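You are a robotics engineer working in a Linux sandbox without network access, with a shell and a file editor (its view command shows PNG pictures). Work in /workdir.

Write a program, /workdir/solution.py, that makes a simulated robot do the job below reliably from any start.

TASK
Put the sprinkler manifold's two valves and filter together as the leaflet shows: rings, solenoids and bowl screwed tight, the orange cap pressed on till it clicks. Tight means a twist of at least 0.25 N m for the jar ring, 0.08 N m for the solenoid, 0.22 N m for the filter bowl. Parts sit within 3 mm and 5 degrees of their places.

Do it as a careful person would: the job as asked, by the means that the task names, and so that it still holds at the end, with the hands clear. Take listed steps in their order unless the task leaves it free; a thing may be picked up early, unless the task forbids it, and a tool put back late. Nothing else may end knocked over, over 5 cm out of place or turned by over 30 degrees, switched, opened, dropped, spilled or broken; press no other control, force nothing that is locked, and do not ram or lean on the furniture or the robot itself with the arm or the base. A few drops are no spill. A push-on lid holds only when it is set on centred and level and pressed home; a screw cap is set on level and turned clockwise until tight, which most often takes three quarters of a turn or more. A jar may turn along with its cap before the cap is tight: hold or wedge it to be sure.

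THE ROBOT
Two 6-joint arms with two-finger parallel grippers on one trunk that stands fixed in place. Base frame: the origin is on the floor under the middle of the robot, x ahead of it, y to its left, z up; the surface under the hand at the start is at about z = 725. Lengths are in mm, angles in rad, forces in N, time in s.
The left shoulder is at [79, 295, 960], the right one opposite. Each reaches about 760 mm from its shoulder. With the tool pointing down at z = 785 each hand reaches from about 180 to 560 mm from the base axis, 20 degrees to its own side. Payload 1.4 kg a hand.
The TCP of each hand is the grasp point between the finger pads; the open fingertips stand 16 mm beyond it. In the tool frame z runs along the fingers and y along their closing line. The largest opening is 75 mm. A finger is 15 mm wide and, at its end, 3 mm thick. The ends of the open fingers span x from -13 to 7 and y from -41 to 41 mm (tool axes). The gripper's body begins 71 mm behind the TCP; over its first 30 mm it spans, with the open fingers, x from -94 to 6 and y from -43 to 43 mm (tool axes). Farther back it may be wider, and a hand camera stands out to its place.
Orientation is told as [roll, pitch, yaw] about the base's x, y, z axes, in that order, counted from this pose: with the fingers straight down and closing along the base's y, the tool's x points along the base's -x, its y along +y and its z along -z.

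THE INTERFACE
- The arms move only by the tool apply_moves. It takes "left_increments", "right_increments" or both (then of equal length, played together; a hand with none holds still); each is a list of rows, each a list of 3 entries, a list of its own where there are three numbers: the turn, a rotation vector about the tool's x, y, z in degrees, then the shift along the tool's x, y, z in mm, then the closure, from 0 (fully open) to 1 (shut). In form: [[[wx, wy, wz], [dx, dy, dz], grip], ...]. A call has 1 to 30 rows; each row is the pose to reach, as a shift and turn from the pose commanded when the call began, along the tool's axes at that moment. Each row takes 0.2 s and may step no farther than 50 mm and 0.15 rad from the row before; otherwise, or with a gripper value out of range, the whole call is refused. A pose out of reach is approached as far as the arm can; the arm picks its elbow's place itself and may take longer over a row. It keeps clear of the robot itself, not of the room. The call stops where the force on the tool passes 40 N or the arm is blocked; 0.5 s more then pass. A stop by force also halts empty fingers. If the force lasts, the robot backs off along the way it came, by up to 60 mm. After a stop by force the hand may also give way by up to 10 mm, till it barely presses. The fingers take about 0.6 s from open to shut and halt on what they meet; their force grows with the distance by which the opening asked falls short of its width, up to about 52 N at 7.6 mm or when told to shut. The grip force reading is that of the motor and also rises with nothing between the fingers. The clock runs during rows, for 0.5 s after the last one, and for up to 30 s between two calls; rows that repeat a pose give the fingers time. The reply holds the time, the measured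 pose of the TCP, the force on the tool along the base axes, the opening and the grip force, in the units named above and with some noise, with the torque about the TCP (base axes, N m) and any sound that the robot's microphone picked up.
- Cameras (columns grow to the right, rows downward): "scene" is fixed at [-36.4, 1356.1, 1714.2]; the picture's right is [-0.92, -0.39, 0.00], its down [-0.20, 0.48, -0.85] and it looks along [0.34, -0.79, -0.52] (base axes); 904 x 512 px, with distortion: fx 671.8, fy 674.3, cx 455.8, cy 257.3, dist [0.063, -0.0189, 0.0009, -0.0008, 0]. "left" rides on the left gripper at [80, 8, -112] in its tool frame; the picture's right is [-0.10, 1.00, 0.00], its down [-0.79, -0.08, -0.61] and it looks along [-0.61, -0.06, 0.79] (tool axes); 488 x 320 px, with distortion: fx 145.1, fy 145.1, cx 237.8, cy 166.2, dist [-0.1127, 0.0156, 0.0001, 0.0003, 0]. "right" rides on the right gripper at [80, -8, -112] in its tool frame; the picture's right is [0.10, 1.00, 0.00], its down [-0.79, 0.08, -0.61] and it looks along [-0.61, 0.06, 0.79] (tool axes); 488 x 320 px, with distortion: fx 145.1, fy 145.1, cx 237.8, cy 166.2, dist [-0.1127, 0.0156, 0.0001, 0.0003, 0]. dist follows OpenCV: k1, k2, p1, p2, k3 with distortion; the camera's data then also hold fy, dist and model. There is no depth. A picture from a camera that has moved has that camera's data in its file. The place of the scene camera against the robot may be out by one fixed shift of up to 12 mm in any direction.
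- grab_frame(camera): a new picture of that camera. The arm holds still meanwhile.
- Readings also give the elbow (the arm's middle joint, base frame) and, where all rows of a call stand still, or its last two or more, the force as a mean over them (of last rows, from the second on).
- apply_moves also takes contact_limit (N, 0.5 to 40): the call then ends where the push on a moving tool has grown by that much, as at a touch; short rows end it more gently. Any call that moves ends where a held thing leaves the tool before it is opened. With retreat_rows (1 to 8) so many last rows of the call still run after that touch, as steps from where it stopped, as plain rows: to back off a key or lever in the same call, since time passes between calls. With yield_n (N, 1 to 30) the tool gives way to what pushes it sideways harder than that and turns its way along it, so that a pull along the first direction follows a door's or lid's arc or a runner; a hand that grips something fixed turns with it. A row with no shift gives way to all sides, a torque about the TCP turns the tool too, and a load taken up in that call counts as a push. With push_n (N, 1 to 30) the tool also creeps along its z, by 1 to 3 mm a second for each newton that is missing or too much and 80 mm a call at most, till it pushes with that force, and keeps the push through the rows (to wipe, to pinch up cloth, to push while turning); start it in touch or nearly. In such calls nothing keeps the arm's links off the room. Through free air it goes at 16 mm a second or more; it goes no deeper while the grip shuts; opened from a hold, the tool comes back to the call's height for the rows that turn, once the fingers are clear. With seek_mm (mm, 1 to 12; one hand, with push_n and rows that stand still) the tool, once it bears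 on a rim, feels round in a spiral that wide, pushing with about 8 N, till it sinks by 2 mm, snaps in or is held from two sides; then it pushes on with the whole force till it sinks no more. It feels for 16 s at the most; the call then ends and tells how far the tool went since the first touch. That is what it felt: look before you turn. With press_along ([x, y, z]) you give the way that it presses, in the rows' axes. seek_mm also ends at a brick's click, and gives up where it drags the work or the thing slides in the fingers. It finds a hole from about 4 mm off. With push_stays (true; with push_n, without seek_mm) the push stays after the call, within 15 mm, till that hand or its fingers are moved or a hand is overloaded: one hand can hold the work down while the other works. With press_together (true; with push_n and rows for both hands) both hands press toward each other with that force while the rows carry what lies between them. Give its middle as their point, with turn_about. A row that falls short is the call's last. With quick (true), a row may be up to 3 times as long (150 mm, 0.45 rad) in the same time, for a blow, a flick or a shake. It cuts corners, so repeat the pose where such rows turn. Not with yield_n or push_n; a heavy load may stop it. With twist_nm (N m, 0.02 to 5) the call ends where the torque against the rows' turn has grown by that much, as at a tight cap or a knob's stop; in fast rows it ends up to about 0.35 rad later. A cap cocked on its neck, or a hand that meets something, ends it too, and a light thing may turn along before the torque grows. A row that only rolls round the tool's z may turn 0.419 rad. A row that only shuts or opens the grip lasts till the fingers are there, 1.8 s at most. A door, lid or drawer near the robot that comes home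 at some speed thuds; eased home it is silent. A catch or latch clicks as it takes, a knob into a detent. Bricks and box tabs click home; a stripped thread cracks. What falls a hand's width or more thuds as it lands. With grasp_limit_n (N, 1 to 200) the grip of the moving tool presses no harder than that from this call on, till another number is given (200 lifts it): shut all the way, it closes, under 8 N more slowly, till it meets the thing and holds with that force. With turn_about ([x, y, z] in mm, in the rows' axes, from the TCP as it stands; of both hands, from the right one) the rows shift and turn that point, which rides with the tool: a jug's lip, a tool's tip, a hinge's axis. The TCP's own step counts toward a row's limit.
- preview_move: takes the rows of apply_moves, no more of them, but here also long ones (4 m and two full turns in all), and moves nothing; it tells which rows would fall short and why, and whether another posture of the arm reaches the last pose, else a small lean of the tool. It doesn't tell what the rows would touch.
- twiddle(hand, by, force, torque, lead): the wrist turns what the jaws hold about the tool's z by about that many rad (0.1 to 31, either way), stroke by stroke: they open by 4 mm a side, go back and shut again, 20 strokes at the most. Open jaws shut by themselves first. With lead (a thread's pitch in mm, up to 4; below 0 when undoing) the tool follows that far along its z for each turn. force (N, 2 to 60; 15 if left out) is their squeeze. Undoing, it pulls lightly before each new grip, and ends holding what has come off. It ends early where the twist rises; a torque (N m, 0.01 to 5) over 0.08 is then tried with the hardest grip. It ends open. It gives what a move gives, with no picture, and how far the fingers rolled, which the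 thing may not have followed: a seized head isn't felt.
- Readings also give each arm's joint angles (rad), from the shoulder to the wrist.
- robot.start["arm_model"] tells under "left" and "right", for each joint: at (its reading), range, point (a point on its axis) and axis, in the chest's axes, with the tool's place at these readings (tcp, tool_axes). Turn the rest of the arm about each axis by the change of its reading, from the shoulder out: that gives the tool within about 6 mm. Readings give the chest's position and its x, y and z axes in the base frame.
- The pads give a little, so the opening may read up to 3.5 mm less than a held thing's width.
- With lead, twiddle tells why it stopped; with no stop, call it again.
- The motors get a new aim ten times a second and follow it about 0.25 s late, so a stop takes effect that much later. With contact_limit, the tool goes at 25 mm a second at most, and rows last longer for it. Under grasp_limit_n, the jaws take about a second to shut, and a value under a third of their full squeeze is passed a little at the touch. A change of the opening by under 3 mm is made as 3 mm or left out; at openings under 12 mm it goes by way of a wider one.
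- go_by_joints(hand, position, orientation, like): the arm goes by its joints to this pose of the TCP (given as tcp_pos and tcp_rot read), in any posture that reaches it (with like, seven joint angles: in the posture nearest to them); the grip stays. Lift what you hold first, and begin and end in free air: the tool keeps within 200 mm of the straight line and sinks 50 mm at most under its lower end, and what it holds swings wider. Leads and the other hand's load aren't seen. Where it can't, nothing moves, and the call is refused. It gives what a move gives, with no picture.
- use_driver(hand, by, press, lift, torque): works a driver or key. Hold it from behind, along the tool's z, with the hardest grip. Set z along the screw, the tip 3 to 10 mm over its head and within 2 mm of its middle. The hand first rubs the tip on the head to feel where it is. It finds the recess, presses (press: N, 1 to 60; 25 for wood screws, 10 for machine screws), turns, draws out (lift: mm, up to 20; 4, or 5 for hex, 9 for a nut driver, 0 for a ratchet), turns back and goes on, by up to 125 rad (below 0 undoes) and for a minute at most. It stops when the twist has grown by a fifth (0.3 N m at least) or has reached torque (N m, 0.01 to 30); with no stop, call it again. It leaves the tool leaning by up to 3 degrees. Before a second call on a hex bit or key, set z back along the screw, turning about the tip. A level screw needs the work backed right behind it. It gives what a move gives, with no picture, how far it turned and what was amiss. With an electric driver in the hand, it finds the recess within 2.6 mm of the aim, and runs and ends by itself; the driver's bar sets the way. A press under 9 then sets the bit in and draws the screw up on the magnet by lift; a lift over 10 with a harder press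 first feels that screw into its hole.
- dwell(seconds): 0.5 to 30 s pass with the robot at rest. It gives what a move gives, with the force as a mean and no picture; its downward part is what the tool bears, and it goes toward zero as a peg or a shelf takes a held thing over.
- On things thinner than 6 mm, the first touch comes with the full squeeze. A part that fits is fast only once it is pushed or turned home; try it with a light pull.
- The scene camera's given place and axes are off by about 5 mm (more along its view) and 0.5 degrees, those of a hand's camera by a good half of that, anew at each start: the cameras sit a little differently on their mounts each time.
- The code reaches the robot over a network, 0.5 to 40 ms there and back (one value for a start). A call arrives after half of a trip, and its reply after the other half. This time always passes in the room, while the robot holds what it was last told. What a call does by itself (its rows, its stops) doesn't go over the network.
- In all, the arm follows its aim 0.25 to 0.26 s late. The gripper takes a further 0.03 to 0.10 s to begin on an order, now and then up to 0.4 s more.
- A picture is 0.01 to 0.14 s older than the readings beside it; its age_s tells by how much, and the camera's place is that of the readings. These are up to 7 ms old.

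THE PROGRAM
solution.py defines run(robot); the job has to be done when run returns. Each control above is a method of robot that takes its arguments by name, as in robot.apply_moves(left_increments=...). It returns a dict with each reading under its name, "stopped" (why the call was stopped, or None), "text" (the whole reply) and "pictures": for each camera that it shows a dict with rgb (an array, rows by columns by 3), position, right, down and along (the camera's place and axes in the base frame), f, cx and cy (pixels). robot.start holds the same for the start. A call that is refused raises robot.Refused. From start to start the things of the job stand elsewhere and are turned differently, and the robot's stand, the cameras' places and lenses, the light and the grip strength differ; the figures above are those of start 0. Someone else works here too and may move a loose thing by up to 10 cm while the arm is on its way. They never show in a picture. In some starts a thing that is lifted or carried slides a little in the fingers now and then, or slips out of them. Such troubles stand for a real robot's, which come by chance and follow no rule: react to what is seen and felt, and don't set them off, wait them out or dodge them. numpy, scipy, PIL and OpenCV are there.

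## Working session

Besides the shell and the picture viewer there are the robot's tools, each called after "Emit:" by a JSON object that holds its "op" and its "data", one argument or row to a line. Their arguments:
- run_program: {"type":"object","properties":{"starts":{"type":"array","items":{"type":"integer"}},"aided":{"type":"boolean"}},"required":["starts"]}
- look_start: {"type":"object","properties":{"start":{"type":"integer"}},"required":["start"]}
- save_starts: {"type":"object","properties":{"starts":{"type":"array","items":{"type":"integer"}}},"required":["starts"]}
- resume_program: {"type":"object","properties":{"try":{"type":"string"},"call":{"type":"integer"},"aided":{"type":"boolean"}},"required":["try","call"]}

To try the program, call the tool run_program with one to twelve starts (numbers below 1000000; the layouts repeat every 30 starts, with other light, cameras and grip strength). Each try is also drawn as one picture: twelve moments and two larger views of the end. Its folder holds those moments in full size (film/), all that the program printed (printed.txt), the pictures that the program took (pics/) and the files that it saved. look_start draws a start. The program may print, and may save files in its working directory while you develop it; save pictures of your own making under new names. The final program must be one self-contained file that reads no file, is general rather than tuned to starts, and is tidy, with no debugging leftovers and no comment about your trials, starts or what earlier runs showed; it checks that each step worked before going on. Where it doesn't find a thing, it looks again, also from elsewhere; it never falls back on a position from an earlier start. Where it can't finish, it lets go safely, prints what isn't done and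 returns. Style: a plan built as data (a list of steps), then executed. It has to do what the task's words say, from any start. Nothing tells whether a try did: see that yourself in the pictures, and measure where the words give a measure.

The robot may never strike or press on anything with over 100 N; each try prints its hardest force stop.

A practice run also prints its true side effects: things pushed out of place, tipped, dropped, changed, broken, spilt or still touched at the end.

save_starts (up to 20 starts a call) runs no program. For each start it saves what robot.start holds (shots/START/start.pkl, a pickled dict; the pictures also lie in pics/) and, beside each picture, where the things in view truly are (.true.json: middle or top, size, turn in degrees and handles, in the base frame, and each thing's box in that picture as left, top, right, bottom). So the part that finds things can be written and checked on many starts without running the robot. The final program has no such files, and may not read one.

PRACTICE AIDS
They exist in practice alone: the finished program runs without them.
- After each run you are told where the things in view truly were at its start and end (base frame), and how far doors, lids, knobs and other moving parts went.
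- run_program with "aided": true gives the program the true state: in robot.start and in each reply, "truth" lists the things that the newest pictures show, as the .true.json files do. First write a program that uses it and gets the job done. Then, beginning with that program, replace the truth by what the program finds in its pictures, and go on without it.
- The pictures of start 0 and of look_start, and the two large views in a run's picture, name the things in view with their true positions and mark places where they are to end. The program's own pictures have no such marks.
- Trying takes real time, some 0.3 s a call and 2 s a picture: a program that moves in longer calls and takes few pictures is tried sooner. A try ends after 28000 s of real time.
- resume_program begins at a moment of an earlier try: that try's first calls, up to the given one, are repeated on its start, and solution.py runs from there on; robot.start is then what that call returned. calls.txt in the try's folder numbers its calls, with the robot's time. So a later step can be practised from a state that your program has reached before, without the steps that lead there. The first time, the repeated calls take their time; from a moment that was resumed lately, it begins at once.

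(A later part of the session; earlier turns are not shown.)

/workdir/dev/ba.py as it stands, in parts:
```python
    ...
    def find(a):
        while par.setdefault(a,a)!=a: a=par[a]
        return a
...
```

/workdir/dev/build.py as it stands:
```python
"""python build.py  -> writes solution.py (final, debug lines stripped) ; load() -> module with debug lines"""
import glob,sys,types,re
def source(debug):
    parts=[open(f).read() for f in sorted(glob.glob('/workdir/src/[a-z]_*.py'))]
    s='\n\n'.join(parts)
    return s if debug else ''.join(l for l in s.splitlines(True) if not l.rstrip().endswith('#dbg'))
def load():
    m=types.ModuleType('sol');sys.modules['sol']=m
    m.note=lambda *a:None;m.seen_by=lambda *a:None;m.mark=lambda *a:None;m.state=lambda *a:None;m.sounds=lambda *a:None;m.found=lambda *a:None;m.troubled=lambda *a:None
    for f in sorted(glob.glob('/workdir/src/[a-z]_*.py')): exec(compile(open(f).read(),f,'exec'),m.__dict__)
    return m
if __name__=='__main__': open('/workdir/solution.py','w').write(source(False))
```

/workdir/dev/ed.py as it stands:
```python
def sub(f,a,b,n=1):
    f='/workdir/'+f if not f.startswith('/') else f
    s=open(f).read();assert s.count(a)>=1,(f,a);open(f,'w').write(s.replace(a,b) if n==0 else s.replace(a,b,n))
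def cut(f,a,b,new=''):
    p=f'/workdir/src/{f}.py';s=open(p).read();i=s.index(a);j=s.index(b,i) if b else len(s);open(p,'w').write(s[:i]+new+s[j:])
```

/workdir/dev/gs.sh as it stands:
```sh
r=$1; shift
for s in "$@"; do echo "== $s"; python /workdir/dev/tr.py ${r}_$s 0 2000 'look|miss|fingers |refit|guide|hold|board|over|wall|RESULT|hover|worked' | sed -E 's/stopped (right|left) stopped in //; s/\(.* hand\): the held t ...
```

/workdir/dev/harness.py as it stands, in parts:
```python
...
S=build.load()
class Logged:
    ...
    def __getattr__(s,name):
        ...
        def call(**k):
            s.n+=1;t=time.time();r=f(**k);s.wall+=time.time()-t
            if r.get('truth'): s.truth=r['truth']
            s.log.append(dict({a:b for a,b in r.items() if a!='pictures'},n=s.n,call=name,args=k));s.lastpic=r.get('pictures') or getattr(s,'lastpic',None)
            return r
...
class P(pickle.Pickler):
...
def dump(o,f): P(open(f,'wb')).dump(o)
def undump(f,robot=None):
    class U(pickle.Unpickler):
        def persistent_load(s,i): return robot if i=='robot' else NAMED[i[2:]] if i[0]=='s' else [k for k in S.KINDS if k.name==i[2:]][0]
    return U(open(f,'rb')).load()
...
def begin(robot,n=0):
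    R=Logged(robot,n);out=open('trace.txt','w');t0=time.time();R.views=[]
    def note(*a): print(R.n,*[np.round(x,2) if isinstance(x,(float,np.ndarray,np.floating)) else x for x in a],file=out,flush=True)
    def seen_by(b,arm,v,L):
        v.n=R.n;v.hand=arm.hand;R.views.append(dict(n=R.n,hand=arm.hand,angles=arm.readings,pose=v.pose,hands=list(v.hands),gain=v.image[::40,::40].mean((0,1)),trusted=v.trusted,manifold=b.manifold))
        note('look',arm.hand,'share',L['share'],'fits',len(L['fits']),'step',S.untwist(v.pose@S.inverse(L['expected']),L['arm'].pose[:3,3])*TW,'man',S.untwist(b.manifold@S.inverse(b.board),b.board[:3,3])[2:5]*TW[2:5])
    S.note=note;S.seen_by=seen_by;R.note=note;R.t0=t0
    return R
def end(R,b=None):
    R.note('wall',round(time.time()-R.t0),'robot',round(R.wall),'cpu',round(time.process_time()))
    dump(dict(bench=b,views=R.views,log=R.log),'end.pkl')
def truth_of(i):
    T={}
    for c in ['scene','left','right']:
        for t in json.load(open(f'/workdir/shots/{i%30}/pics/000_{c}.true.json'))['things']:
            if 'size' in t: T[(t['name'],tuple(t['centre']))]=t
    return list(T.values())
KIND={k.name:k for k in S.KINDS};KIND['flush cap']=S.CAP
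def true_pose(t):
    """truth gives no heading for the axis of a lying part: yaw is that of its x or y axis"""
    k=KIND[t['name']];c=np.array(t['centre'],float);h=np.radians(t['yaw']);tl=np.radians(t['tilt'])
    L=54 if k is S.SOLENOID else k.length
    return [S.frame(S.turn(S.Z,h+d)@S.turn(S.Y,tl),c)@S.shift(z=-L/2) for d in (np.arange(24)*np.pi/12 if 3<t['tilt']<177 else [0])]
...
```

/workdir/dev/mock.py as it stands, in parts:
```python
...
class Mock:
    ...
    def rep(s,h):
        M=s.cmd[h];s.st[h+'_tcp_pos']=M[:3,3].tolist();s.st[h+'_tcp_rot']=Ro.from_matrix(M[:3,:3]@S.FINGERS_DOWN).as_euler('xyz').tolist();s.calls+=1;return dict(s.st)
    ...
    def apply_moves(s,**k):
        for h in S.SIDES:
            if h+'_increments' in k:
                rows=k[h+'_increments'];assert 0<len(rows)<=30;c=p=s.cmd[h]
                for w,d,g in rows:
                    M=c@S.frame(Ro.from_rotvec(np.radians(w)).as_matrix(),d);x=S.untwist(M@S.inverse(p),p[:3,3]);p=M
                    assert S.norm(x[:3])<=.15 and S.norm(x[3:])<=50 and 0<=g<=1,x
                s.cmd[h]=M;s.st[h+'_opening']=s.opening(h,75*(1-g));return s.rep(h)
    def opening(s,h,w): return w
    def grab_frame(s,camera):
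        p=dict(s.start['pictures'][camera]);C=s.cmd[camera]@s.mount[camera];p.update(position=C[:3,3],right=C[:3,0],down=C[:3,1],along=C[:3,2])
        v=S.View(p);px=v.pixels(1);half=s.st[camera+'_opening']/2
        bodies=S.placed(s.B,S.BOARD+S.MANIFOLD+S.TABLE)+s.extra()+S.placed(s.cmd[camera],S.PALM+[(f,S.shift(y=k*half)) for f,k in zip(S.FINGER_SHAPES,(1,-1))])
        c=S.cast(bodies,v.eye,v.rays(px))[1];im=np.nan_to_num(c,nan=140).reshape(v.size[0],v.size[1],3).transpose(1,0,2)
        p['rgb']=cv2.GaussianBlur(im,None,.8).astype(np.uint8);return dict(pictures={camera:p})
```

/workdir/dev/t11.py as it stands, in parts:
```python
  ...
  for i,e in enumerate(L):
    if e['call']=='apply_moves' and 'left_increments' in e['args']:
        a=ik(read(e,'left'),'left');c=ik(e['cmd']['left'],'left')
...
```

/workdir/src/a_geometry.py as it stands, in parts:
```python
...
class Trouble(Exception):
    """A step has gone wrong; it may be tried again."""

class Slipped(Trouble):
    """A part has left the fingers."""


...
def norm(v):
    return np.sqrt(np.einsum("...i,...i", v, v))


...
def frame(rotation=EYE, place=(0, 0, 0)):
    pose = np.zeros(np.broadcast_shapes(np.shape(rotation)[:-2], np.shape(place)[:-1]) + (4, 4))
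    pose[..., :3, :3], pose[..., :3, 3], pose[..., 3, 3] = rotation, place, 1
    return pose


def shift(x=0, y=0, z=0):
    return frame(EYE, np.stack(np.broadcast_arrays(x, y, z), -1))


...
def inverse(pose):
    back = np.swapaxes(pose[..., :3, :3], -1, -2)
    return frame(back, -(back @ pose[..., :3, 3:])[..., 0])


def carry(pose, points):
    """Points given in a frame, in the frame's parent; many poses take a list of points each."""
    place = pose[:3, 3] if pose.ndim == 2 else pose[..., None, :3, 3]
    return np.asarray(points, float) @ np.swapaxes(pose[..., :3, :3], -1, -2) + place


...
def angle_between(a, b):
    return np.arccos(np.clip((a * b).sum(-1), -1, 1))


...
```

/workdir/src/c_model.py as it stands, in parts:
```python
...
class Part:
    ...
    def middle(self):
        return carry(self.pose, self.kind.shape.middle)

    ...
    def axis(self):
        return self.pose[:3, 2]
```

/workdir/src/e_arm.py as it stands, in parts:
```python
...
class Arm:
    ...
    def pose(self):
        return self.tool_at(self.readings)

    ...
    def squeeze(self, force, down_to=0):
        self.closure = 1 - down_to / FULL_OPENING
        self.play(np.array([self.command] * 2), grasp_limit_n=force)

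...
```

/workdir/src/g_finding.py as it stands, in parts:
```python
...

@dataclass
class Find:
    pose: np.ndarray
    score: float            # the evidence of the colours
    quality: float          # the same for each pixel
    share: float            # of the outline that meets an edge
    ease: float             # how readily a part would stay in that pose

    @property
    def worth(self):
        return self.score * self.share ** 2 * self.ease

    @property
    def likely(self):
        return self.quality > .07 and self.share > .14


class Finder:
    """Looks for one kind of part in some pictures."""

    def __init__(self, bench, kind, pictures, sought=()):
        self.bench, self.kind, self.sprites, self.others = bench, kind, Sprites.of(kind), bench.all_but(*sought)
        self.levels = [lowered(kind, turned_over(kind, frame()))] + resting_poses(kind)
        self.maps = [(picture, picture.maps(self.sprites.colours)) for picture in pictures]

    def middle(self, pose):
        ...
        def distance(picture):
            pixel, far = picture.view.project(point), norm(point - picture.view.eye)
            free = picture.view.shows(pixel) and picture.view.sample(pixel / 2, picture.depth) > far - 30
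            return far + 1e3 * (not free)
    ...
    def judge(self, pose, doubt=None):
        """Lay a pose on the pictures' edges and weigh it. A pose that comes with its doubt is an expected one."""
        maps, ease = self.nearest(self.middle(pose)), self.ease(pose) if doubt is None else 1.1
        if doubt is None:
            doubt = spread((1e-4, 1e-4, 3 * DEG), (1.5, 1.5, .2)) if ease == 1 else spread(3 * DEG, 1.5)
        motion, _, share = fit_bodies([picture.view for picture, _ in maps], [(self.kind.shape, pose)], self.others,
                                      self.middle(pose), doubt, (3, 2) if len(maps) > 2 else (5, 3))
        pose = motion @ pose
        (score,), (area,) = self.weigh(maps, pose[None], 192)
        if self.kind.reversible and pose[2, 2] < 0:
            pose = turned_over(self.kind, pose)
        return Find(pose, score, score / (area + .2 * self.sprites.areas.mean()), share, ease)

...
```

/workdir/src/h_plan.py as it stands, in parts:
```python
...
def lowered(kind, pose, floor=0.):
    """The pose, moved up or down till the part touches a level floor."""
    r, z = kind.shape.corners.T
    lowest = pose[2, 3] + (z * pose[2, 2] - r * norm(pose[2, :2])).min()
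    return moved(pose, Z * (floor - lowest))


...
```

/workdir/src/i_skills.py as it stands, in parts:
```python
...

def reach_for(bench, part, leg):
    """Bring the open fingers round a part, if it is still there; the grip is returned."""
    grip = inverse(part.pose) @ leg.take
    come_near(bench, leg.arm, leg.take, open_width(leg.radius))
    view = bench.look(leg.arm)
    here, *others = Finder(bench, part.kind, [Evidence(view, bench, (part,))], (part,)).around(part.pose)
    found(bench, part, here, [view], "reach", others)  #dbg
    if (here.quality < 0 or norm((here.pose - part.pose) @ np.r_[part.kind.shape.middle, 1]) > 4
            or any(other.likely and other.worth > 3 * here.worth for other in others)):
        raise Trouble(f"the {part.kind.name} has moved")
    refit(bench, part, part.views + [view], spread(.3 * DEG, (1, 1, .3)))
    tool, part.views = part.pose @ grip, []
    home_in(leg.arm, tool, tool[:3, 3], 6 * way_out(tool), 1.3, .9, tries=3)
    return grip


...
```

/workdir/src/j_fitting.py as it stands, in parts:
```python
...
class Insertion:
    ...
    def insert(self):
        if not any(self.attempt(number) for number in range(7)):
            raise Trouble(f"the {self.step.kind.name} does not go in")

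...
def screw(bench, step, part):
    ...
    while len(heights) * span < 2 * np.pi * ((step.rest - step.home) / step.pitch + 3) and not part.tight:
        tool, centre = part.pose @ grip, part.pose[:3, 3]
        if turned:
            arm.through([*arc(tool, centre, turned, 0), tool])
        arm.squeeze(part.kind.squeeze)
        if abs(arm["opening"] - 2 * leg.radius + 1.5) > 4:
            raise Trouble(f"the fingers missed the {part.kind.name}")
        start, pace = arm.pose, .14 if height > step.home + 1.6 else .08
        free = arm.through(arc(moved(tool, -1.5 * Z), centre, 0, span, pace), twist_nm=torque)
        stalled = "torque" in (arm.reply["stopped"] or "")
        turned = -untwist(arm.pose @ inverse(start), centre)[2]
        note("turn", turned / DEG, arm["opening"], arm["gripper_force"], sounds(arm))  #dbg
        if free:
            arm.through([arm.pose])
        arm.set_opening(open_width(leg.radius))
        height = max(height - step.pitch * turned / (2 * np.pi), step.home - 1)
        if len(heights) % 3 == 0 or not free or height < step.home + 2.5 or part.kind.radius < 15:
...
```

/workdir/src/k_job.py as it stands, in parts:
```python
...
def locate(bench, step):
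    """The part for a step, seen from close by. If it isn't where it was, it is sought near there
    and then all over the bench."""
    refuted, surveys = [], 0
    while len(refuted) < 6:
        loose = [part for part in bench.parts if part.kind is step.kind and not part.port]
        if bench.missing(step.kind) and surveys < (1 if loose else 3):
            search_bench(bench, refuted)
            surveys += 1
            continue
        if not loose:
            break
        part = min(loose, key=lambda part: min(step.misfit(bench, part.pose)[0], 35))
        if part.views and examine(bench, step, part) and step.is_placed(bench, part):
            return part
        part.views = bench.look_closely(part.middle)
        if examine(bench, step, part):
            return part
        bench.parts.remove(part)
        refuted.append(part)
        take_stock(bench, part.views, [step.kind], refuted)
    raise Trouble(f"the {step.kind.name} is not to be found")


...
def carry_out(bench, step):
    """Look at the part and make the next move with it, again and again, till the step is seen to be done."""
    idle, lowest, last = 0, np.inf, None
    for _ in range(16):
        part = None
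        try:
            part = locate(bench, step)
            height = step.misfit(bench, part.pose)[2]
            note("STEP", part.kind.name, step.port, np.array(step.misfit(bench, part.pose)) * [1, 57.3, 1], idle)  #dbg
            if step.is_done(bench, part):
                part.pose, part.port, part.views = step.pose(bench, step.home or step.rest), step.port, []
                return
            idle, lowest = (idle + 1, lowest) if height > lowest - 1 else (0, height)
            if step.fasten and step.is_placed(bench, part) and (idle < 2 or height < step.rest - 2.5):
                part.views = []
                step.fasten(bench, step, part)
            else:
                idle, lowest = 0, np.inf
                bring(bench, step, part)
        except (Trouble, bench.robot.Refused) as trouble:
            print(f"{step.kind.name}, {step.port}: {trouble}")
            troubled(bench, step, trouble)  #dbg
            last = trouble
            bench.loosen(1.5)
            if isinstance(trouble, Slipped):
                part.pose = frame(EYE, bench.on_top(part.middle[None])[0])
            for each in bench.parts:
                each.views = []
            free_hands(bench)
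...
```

```bash
cd /workdir/dev; cat > job.py <<'E'
from harness import *
import re
def sounds(arm): return [l for l in arm.reply['text'].splitlines() if not l.startswith(('left','right','chest','time_s','taken'))]
def hooks(R):
    R.step=0;R.g=getattr(R,'g',None);os.makedirs('cases',exist_ok=True)
    def truth(b,part):
        if R.g is None:
            for l in R.log:
                for t in l.get('truth') or []:
                    if t['name']=='gasket' and 'centre' in t and R.g is None: R.g=t['centre']
        if R.g is None or not R.truth: return None
        W=b.board@S.inverse(S.shift(R.g[0]+8,R.g[1]+212,737))
        T=[dict(t,at=S.carry(W,t['centre']),W=W) for t in R.truth if KIND.get(t['name']) is part.kind and 'centre' in t]
        return min(T,key=lambda t:S.norm(t['at']-part.middle)) if T else None
    def found(b,part,find,views,what,others=(),step=None):
        p=S.Part(part.kind,find.pose) if find else part;t=truth(b,p);m=S.carry(S.inverse(b.board),p.middle)
        s=f"{what} {p.kind.name} ({m[0]:.0f},{m[1]:.0f},{m[2]:.1f}) t{np.degrees(S.angle_between(p.axis,S.Z)):.0f}"
        if find: s+=f" q{find.quality:.2f} sh{find.share:.2f} e{find.ease}"
        if what=='reach': s+=f" rival{max([o.worth for o in others if o.likely],default=0)/max(find.worth,1e-3):.1f} d{S.norm(p.middle-part.middle):.1f}"
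        if t: e=p.middle-t['at'];s+=f" TRUE t{t['tilt']} err({e[0]:.1f},{e[1]:.1f},{e[2]:.1f})"
        R.note(s)
        if what in('examine','reach','screw'): dump(dict(b=b,part=part,views=views,truth=t,step=R.step,n=R.n,g=R.g,best=p.pose),f'cases/{R.n:04d}_{what}.pkl')
    def state(b,arm,step,what):
        M=S.inverse(step.pose(b,0))@arm.pose@arm.hold
        R.note(what,np.r_[M[:3,3],np.degrees(M[:2,2])],'lag',arm.aim[:3,3]-arm.pose[:3,3],*sounds(arm))
    def mark(b,part,views):
        t=truth(b,part)
        if t: R.note('held err',part.middle-t['at'],'tilt',round(np.degrees(S.angle_between(part.axis,S.Z))),t['tilt'])
        dump(dict(b=b,part=part,views=views,truth=t,step=R.step,n=R.n,g=R.g,best=part.pose),f'cases/{R.n:04d}_hold.pkl')
    def troubled(b,step,e):
        R.note('TROUBLE',step.kind.name,repr(e),'<'.join(f.name for f in traceback.extract_tb(e.__traceback__)[:0:-1]))
    S.found,S.state,S.mark,S.sounds,S.troubled=found,state,mark,sounds,troubled
    inner=getattr(S,'inner',S.carry_out);S.inner=inner
    def carry_out(b,step):
        R.b=b;R.step=S.PLAN.index(step);R.note('BEGIN',R.step,step.kind.name,step.port,'t',round(R.log[-1].get('time_s',0)) if R.log else 0);dump(dict(b=b,step=R.step,n=R.n,g=R.g),f'cases/{R.n:04d}_begin.pkl');inner(b,step)
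    S.carry_out=carry_out
def whole(robot):
    R=begin(robot);hooks(R)
    try: S.run(R)
    except Exception: R.note('CRASH',traceback.format_exc());raise
    finally: R.views=[];end(R,getattr(R,'b',None))
def resume(robot,f,last=16,plan=None):
    R=begin(robot);c=undump(f,R);R.n=c['n'];R.g=c['g'];hooks(R);b=c['b']
    try:
        for step in plan or S.PLAN[c['step']:last]: S.carry_out(b,step)
    except Exception: R.note('CRASH',traceback.format_exc());raise
    finally: R.views=[];end(R,b)
E
cat > dry.py <<'E'
"""the whole job on a kinematic mock with simple parts"""
from mock import *
import job
os.makedirs('/workdir/tmp/dry',exist_ok=True);os.chdir('/workdir/tmp/dry')
i=int(sys.argv[1]);rng=np.random.default_rng(1);SLIP=float(sys.argv[2]) if len(sys.argv)>2 else 0
class World(Mock):
    def __init__(s,i):
        super().__init__(i);s.parts=[S.Part(KIND[t['name']],true_pose(t)[0]) for t in truth_of(i) if t['name'] in KIND];s.held={};s.extra=lambda:[p.body for p in s.parts];s.st.update(stopped=None,text='');s.port={}
    def step(s,p):
        for st in S.PLAN:
            if st.kind is p.kind and S.norm((p.middle-S.carry(s.B,(*S.PORTS[st.port],0)))[:2])<8: return st
    def settle(s,p):
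        st=s.step(p);z=p.middle[2]-p.kind.shape.middle[2]-737
        if st: p.pose=s.B@S.shift(*S.PORTS[st.port],np.clip(z,st.home or st.rest,st.rest))
        elif p.kind.soft and S.norm((p.middle-S.carry(s.B,S.GASKET_STAND))[:2])<30: p.pose=s.B@S.shift(-60,-200,0)
        else:
            L=S.carry(S.inverse(s.B),p.middle);f=737 if (abs(L[:2])<S.BOARD_HALF).all() else 725
            p.pose=S.lowered(p.kind,S.frame(S.EYE,p.pose[:3,3]) if p.axis[2]>.9 else p.pose,f)
    def apply_moves(s,**k):
        h='left' if 'left_increments' in k else 'right';before=s.cmd[h];super().apply_moves(**k);s.st.update(stopped=None,text='');T=s.cmd[h];w=s.st[h+'_opening']
        if h not in s.held and 'grasp_limit_n' in k:
            p=min(s.parts,key=lambda p:p.kind.shape.distance(S.carry(S.inverse(p.pose),S.carry(T,10*S.Z)[None]))[0]*0+(p is not s.want(p))*1e3+S.norm(p.middle-T[:3,3]))
            if S.norm(p.middle-T[:3,3])<50: s.held[h]=(p,S.inverse(T)@p.pose,s.w,s.step(p))
        if h in s.held:
            p,H,width,st=s.held[h];slip=rng.random()<SLIP and S.norm(T[:3,3]-before[:3,3])>80
            if w>width+1 or slip:
                s.settle(p);del s.held[h]
                if slip: s.st['stopped']='the held thing left the tool'
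            else:
                s.st[h+'_opening']=width
                if st and st.torque and S.norm(T[:3,3]-before[:3,3])<60 and 'twist_nm' in k:
                    z=p.pose[2,3]-737
                    if z<=st.home+.01: s.cmd[h]=before;s.st['stopped']='the torque grew'
                    p.pose=s.B@S.shift(*S.PORTS[st.port],max(z-2.5,st.home))
                elif not(st and st.torque): p.pose=T@H
        else:
            for p in s.parts:
                st=s.step(p)
                if st and st.fasten and not st.torque and abs(T[2,3]-737-st.rest-12)<18 and S.norm((T[:3,3]-p.middle)[:2])<25 and len(k[h+'_increments'])<4: p.pose=s.B@S.shift(*S.PORTS[st.port],st.home)
        return s.rep(h)
    def want(s,p): return p if p.kind is S.PLAN[s.R.step].kind else None
    def grab_frame(s,camera):
        r=super().grab_frame(camera);im=r['pictures'][camera]['rgb'];return r
M=World(i)
ow=S.open_width
def ow2(r):
    if sys._getframe(1).f_code.co_name in('reach_for','screw'): M.w=2*r
    return ow(r)
S.open_width=ow2
oh=job.hooks
def hk(R): M.R=R;oh(R)
job.hooks=hk
job.whole(M)
E
sed -i 's/bodies=S.placed(s.B,S.BOARD+S.MANIFOLD+S.TABLE)+s.extra()/bodies=S.placed(s.B,S.BOARD+S.MANIFOLD+S.TABLE)+s.extra()/' mock.py
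cat > ../solution.py <<'E'
import sys
sys.path.insert(0,'/workdir/dev')
import job
def run(robot): job.whole(robot)
E
time timeout 550 python dry.py 0 .04 2>&1 | tail -20; grep -E 'BEGIN|TROUBLE|STEP|examine' ../tmp/dry/trace.txt | cut -c1-130 | tail -50
```

```text
spring, middle valve: the spring has moved
spring, middle valve: the spring has moved
spring, middle valve: the spring has moved
spring, middle valve: the spring has moved
spring, middle valve: the spring has moved
spring, middle valve: the spring has moved
spring, middle valve: the spring has moved
spring, middle valve: the fingers missed the spring
spring, middle valve: the spring has moved
spring, middle valve: the spring has moved
spring, middle valve: the spring has moved
spring, middle valve: the spring has moved
spring, middle valve: the spring has moved
spring, middle valve: the spring has moved
Given up: the spring has moved. Not done: spring (middle valve); spring (right valve); bonnet (middle valve); bonnet (right valve); jar ring (middle valve); jar ring (right valve); plunger (middle valve); plunger (right valve); solenoid (middle valve); solenoid (right valve); gasket (filter); filter screen (filter); filter bowl (filter); orange cap (filter)
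96 STEP spring middle valve [223.17   0.   -11.99] 0
121 examine spring (40,0,64.3) t0 q0.06 sh0.68 e1.1
126 examine spring (40,-0,64.4) t1 q0.03 sh0.70 e1.1
130 examine spring (40,-0,64.5) t1 q0.05 sh0.73 e1.1
164 examine spring (-158,-49,-2.8) t0 q0.79 sh0.81 e1
164 STEP spring middle valve [204.1    0.   -11.81] 0
188 examine spring (39,-2,55.0) t12 q0.09 sh0.41 e0.85
193 examine spring (40,-0,64.3) t0 q0.03 sh0.71 e1.1
227 examine spring (-41,-155,8.9) t0 q0.20 sh0.24 e1
227 STEP spring middle valve [174.81   0.    -0.07] 0
231 TROUBLE spring Trouble('the spring has moved') reach_for<take<bring
236 examine spring (-41,-155,8.9) t0 q0.19 sh0.23 e1
236 STEP spring middle valve [174.97   0.    -0.11] 0
240 TROUBLE spring Trouble('the spring has moved') reach_for<take<bring
245 examine spring (-41,-155,8.8) t0 q0.19 sh0.23 e1
245 STEP spring middle valve [174.98   0.    -0.16] 0
249 TROUBLE spring Trouble('the spring has moved') reach_for<take<bring
254 examine spring (-41,-155,9.0) t0 q0.19 sh0.23 e1
254 STEP spring middle valve [174.91   0.    -0.05] 0
258 TROUBLE spring Trouble('the spring has moved') reach_for<take<bring
263 examine spring (-41,-155,8.9) t0 q0.19 sh0.23 e1
263 STEP spring middle valve [175.03   0.    -0.08] 0
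267 TROUBLE spring Trouble('the spring has moved') reach_for<take<bring
272 examine spring (-41,-155,8.9) t0 q0.19 sh0.23 e1
272 STEP spring middle valve [174.96   0.    -0.07] 0
276 TROUBLE spring Trouble('the spring has moved') reach_for<take<bring
281 examine spring (-41,-155,8.9) t0 q0.18 sh0.23 e1
281 STEP spring middle valve [174.93   0.    -0.14] 0
285 TROUBLE spring Trouble('the spring has moved') reach_for<take<bring
290 examine spring (-41,-155,8.8) t0 q0.19 sh0.23 e1
290 STEP spring middle valve [174.89   0.    -0.16] 0
296 TROUBLE spring Trouble('the fingers missed the spring') take<bring
302 examine spring (-41,-155,8.9) t0 q0.19 sh0.24 e1
302 STEP spring middle valve [174.95   0.    -0.09] 0
306 TROUBLE spring Trouble('the spring has moved') reach_for<take<bring
311 examine spring (-41,-155,8.9) t0 q0.19 sh0.23 e1
311 STEP spring middle valve [174.92   0.    -0.07] 0
315 TROUBLE spring Trouble('the spring has moved') reach_for<take<bring
320 examine spring (-41,-155,8.9) t0 q0.19 sh0.24 e1
320 STEP spring middle valve [174.95   0.    -0.09] 0
324 TROUBLE spring Trouble('the spring has moved') reach_for<take<bring
329 examine spring (-41,-155,8.9) t0 q0.18 sh0.23 e1
329 STEP spring middle valve [174.89   0.    -0.13] 0
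333 TROUBLE spring Trouble('the spring has moved') reach_for<take<bring
338 examine spring (-41,-155,9.0) t0 q0.19 sh0.23 e1
338 STEP spring middle valve [174.95   0.    -0.06] 0
342 TROUBLE spring Trouble('the spring has moved') reach_for<take<bring
347 examine spring (-41,-155,8.9) t0 q0.18 sh0.23 e1
347 STEP spring middle valve [174.9    0.    -0.09] 0
351 TROUBLE spring Trouble('the spring has moved') reach_for<take<bring
real	2m1.065s
user	1m59.887s
sys	0m1.359s
```

```bash
cd /workdir/dev; python - <<'E'
from ed import *
cut('g_finding','@dataclass\nclass Find:','class Finder:','''@dataclass
class Find:
    pose: np.ndarray
    area: float             # of it that the pictures show
    quality: float          # the mean evidence of the colours there
    share: float            # of the outline that meets an edge
    ease: float             # how readily a part would stay in that pose

    @property
    def worth(self):
        return self.area * (self.quality + .12) * self.share ** 2 * self.ease

    @property
    def likely(self):
        return self.quality > .07 and self.share > .14 or self.ease > 1 and self.quality > -.1 and self.share > .35


''')
sub('src/g_finding.py','Find(pose, score, score /','Find(pose, area, score /')
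E
rm -rf ../tmp/dry; time timeout 570 python dry.py 0 .02 2>&1 | tail -20; grep -E 'BEGIN|TROUBLE|CRASH' ../tmp/dry/trace.txt | cut -c1-130 | tail -30
```

```text
filter bowl, filter: the filter bowl is not to be found
filter bowl, filter: the filter bowl is not to be found
filter bowl, filter: the filter bowl is not to be found
filter bowl, filter: the filter bowl is not to be found
filter bowl, filter: the filter bowl is not to be found
filter bowl, filter: the filter bowl is not to be found
filter bowl, filter: the filter bowl is not to be found
Given up: the orange cap does not stay in its place. Not done: orange cap (filter)
32 BEGIN 0 diaphragm middle valve t 0
61 BEGIN 1 diaphragm right valve t 0
91 BEGIN 2 spring middle valve t 0
121 BEGIN 3 spring right valve t 0
150 BEGIN 4 bonnet middle valve t 0
179 BEGIN 5 bonnet right valve t 0
208 BEGIN 6 jar ring middle valve t 0
272 BEGIN 7 jar ring right valve t 0
336 BEGIN 8 plunger middle valve t 0
365 BEGIN 9 plunger right valve t 0
400 BEGIN 10 solenoid middle valve t 0
478 BEGIN 11 solenoid right valve t 0
541 BEGIN 12 gasket filter t 0
615 BEGIN 13 filter screen filter t 0
645 BEGIN 14 filter bowl filter t 0
740 TROUBLE filter bowl Trouble('the filter bowl is not to be found') locate
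834 TROUBLE filter bowl Trouble('the filter bowl is not to be found') locate
928 TROUBLE filter bowl Trouble('the filter bowl is not to be found') locate
1022 TROUBLE filter bowl Trouble('the filter bowl is not to be found') locate
1116 TROUBLE filter bowl Trouble('the filter bowl is not to be found') locate
1210 TROUBLE filter bowl Trouble('the filter bowl is not to be found') locate
1304 TROUBLE filter bowl Trouble('the filter bowl is not to be found') locate
1447 BEGIN 15 orange cap filter t 0
real	6m20.590s
user	6m17.200s
sys	0m3.547s
```

```bash
cd /workdir/dev; awk '$1>=640 && $1<=745' ../tmp/dry/trace.txt | grep -vE 'look|miss|refit' | cut -c1-130 | head; echo; awk '$1>=1447' ../tmp/dry/trace.txt | grep -vE 'look|miss|refit' | cut -c1-130 | head -24
```

```text
640 guide [-0.04  0.04 -0.08] 0.73
640 guide [ 0.18 -0.1  -0.04] 0.54
640 hold [0.75 0.72 0.74 0.74] False
640 seated [-0.25 -0.22 39.88 -0.03  0.28] lag [ 0. -0. -0.]
645 examine filter screen (40,86,77.2) t0 q0.42 sh0.79 e1.1
645 STEP filter screen filter [ 0.18  0.28 42.15] 0
645 BEGIN 14 filter bowl filter t 0
650 examine filter bowl (83,-272,67.7) t30 q0.40 sh0.05 e0.55
680 stock orange cap (-126,-258,7.3) t0 q0.83 sh0.83 e1
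710 stock orange cap (-126,-258,7.4) t0 q0.83 sh0.80 e1

1447 examine filter bowl (40,86,85.1) t0 q0.68 sh0.73 e1.1
1447 STEP filter bowl filter [ 0.14  0.04 39.55] 0
1447 BEGIN 15 orange cap filter t 0
1452 examine orange cap (-126,-258,7.2) t0 q0.85 sh0.86 e1
1452 STEP orange cap filter [382.11   0.    -0.29] 0
1452 plan orange cap [('left', 50, 7.6, [-0.0, -0.0, 1.0, 612.0, 142.1, 863.0])]
1456 reach orange cap (-126,-258,7.1) t0 q0.90 sh0.81 e1 rival1.0 d0.1
1458 shut 23.6 23.6 0.0
1463 guide [-0.02 -0.07 -0.03] 0.75
1463 guide [ 0.2  -0.01  0.18] 0.72
1463 hold [0.74 0.75 0.74 0.72] False
1467 guide [-0.03 -0.06 -0.01] 0.76
1467 guide [ 0.21 -0.01  0.18] 0.71
1467 hold [0.74 0.74 0.74 0.74] False
1468 entry [ -1.78   0.65 135.52  -7.49   2.73] lag [ 0. -0.  0.]
1469 enter [ -0.07   0.13 126.17   0.03  -0.  ] lag [ 0. -0.  0.]
1470 sink [  0.   0. 124.  -0.   0.] lag [ 0. -0.  0.]
1472 guide [-0.05 -0.1  -0.1 ] 0.75
1472 guide [0.12 0.03 0.22] 0.68
1472 hold [0.74 0.74 0.74 0.7 ] False
1472 seated [  0.06  -0.09 123.93  -0.11   0.06] lag [ 0. -0.  0.]
1473 press 5 [ -7.89   2.61 -11.16] []
1474 press 10 [ -9.56   3.13 -22.04] []
1475 press 15 [ -9.99   3.23 -33.2 ] []
```

```bash
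cd /workdir/dev; python - <<'E'
from ed import *
sub('src/a_geometry.py','''class Slipped(Trouble):''','''class Missing(Trouble):
    """A part is nowhere to be seen."""


class Slipped(Trouble):''')
sub('src/k_job.py','raise Trouble(f"the {step.kind.name} is not to be found")','raise Missing(f"the {step.kind.name} is not to be found")')
sub('src/k_job.py','''        except (Trouble, bench.robot.Refused) as trouble:
''','''        except Missing:
            raise
        except (Trouble, bench.robot.Refused) as trouble:
''')
sub('src/k_job.py','for _ in range(16):','for _ in range(12):')
E
python -c "import job"
```

```text
(no output)
```

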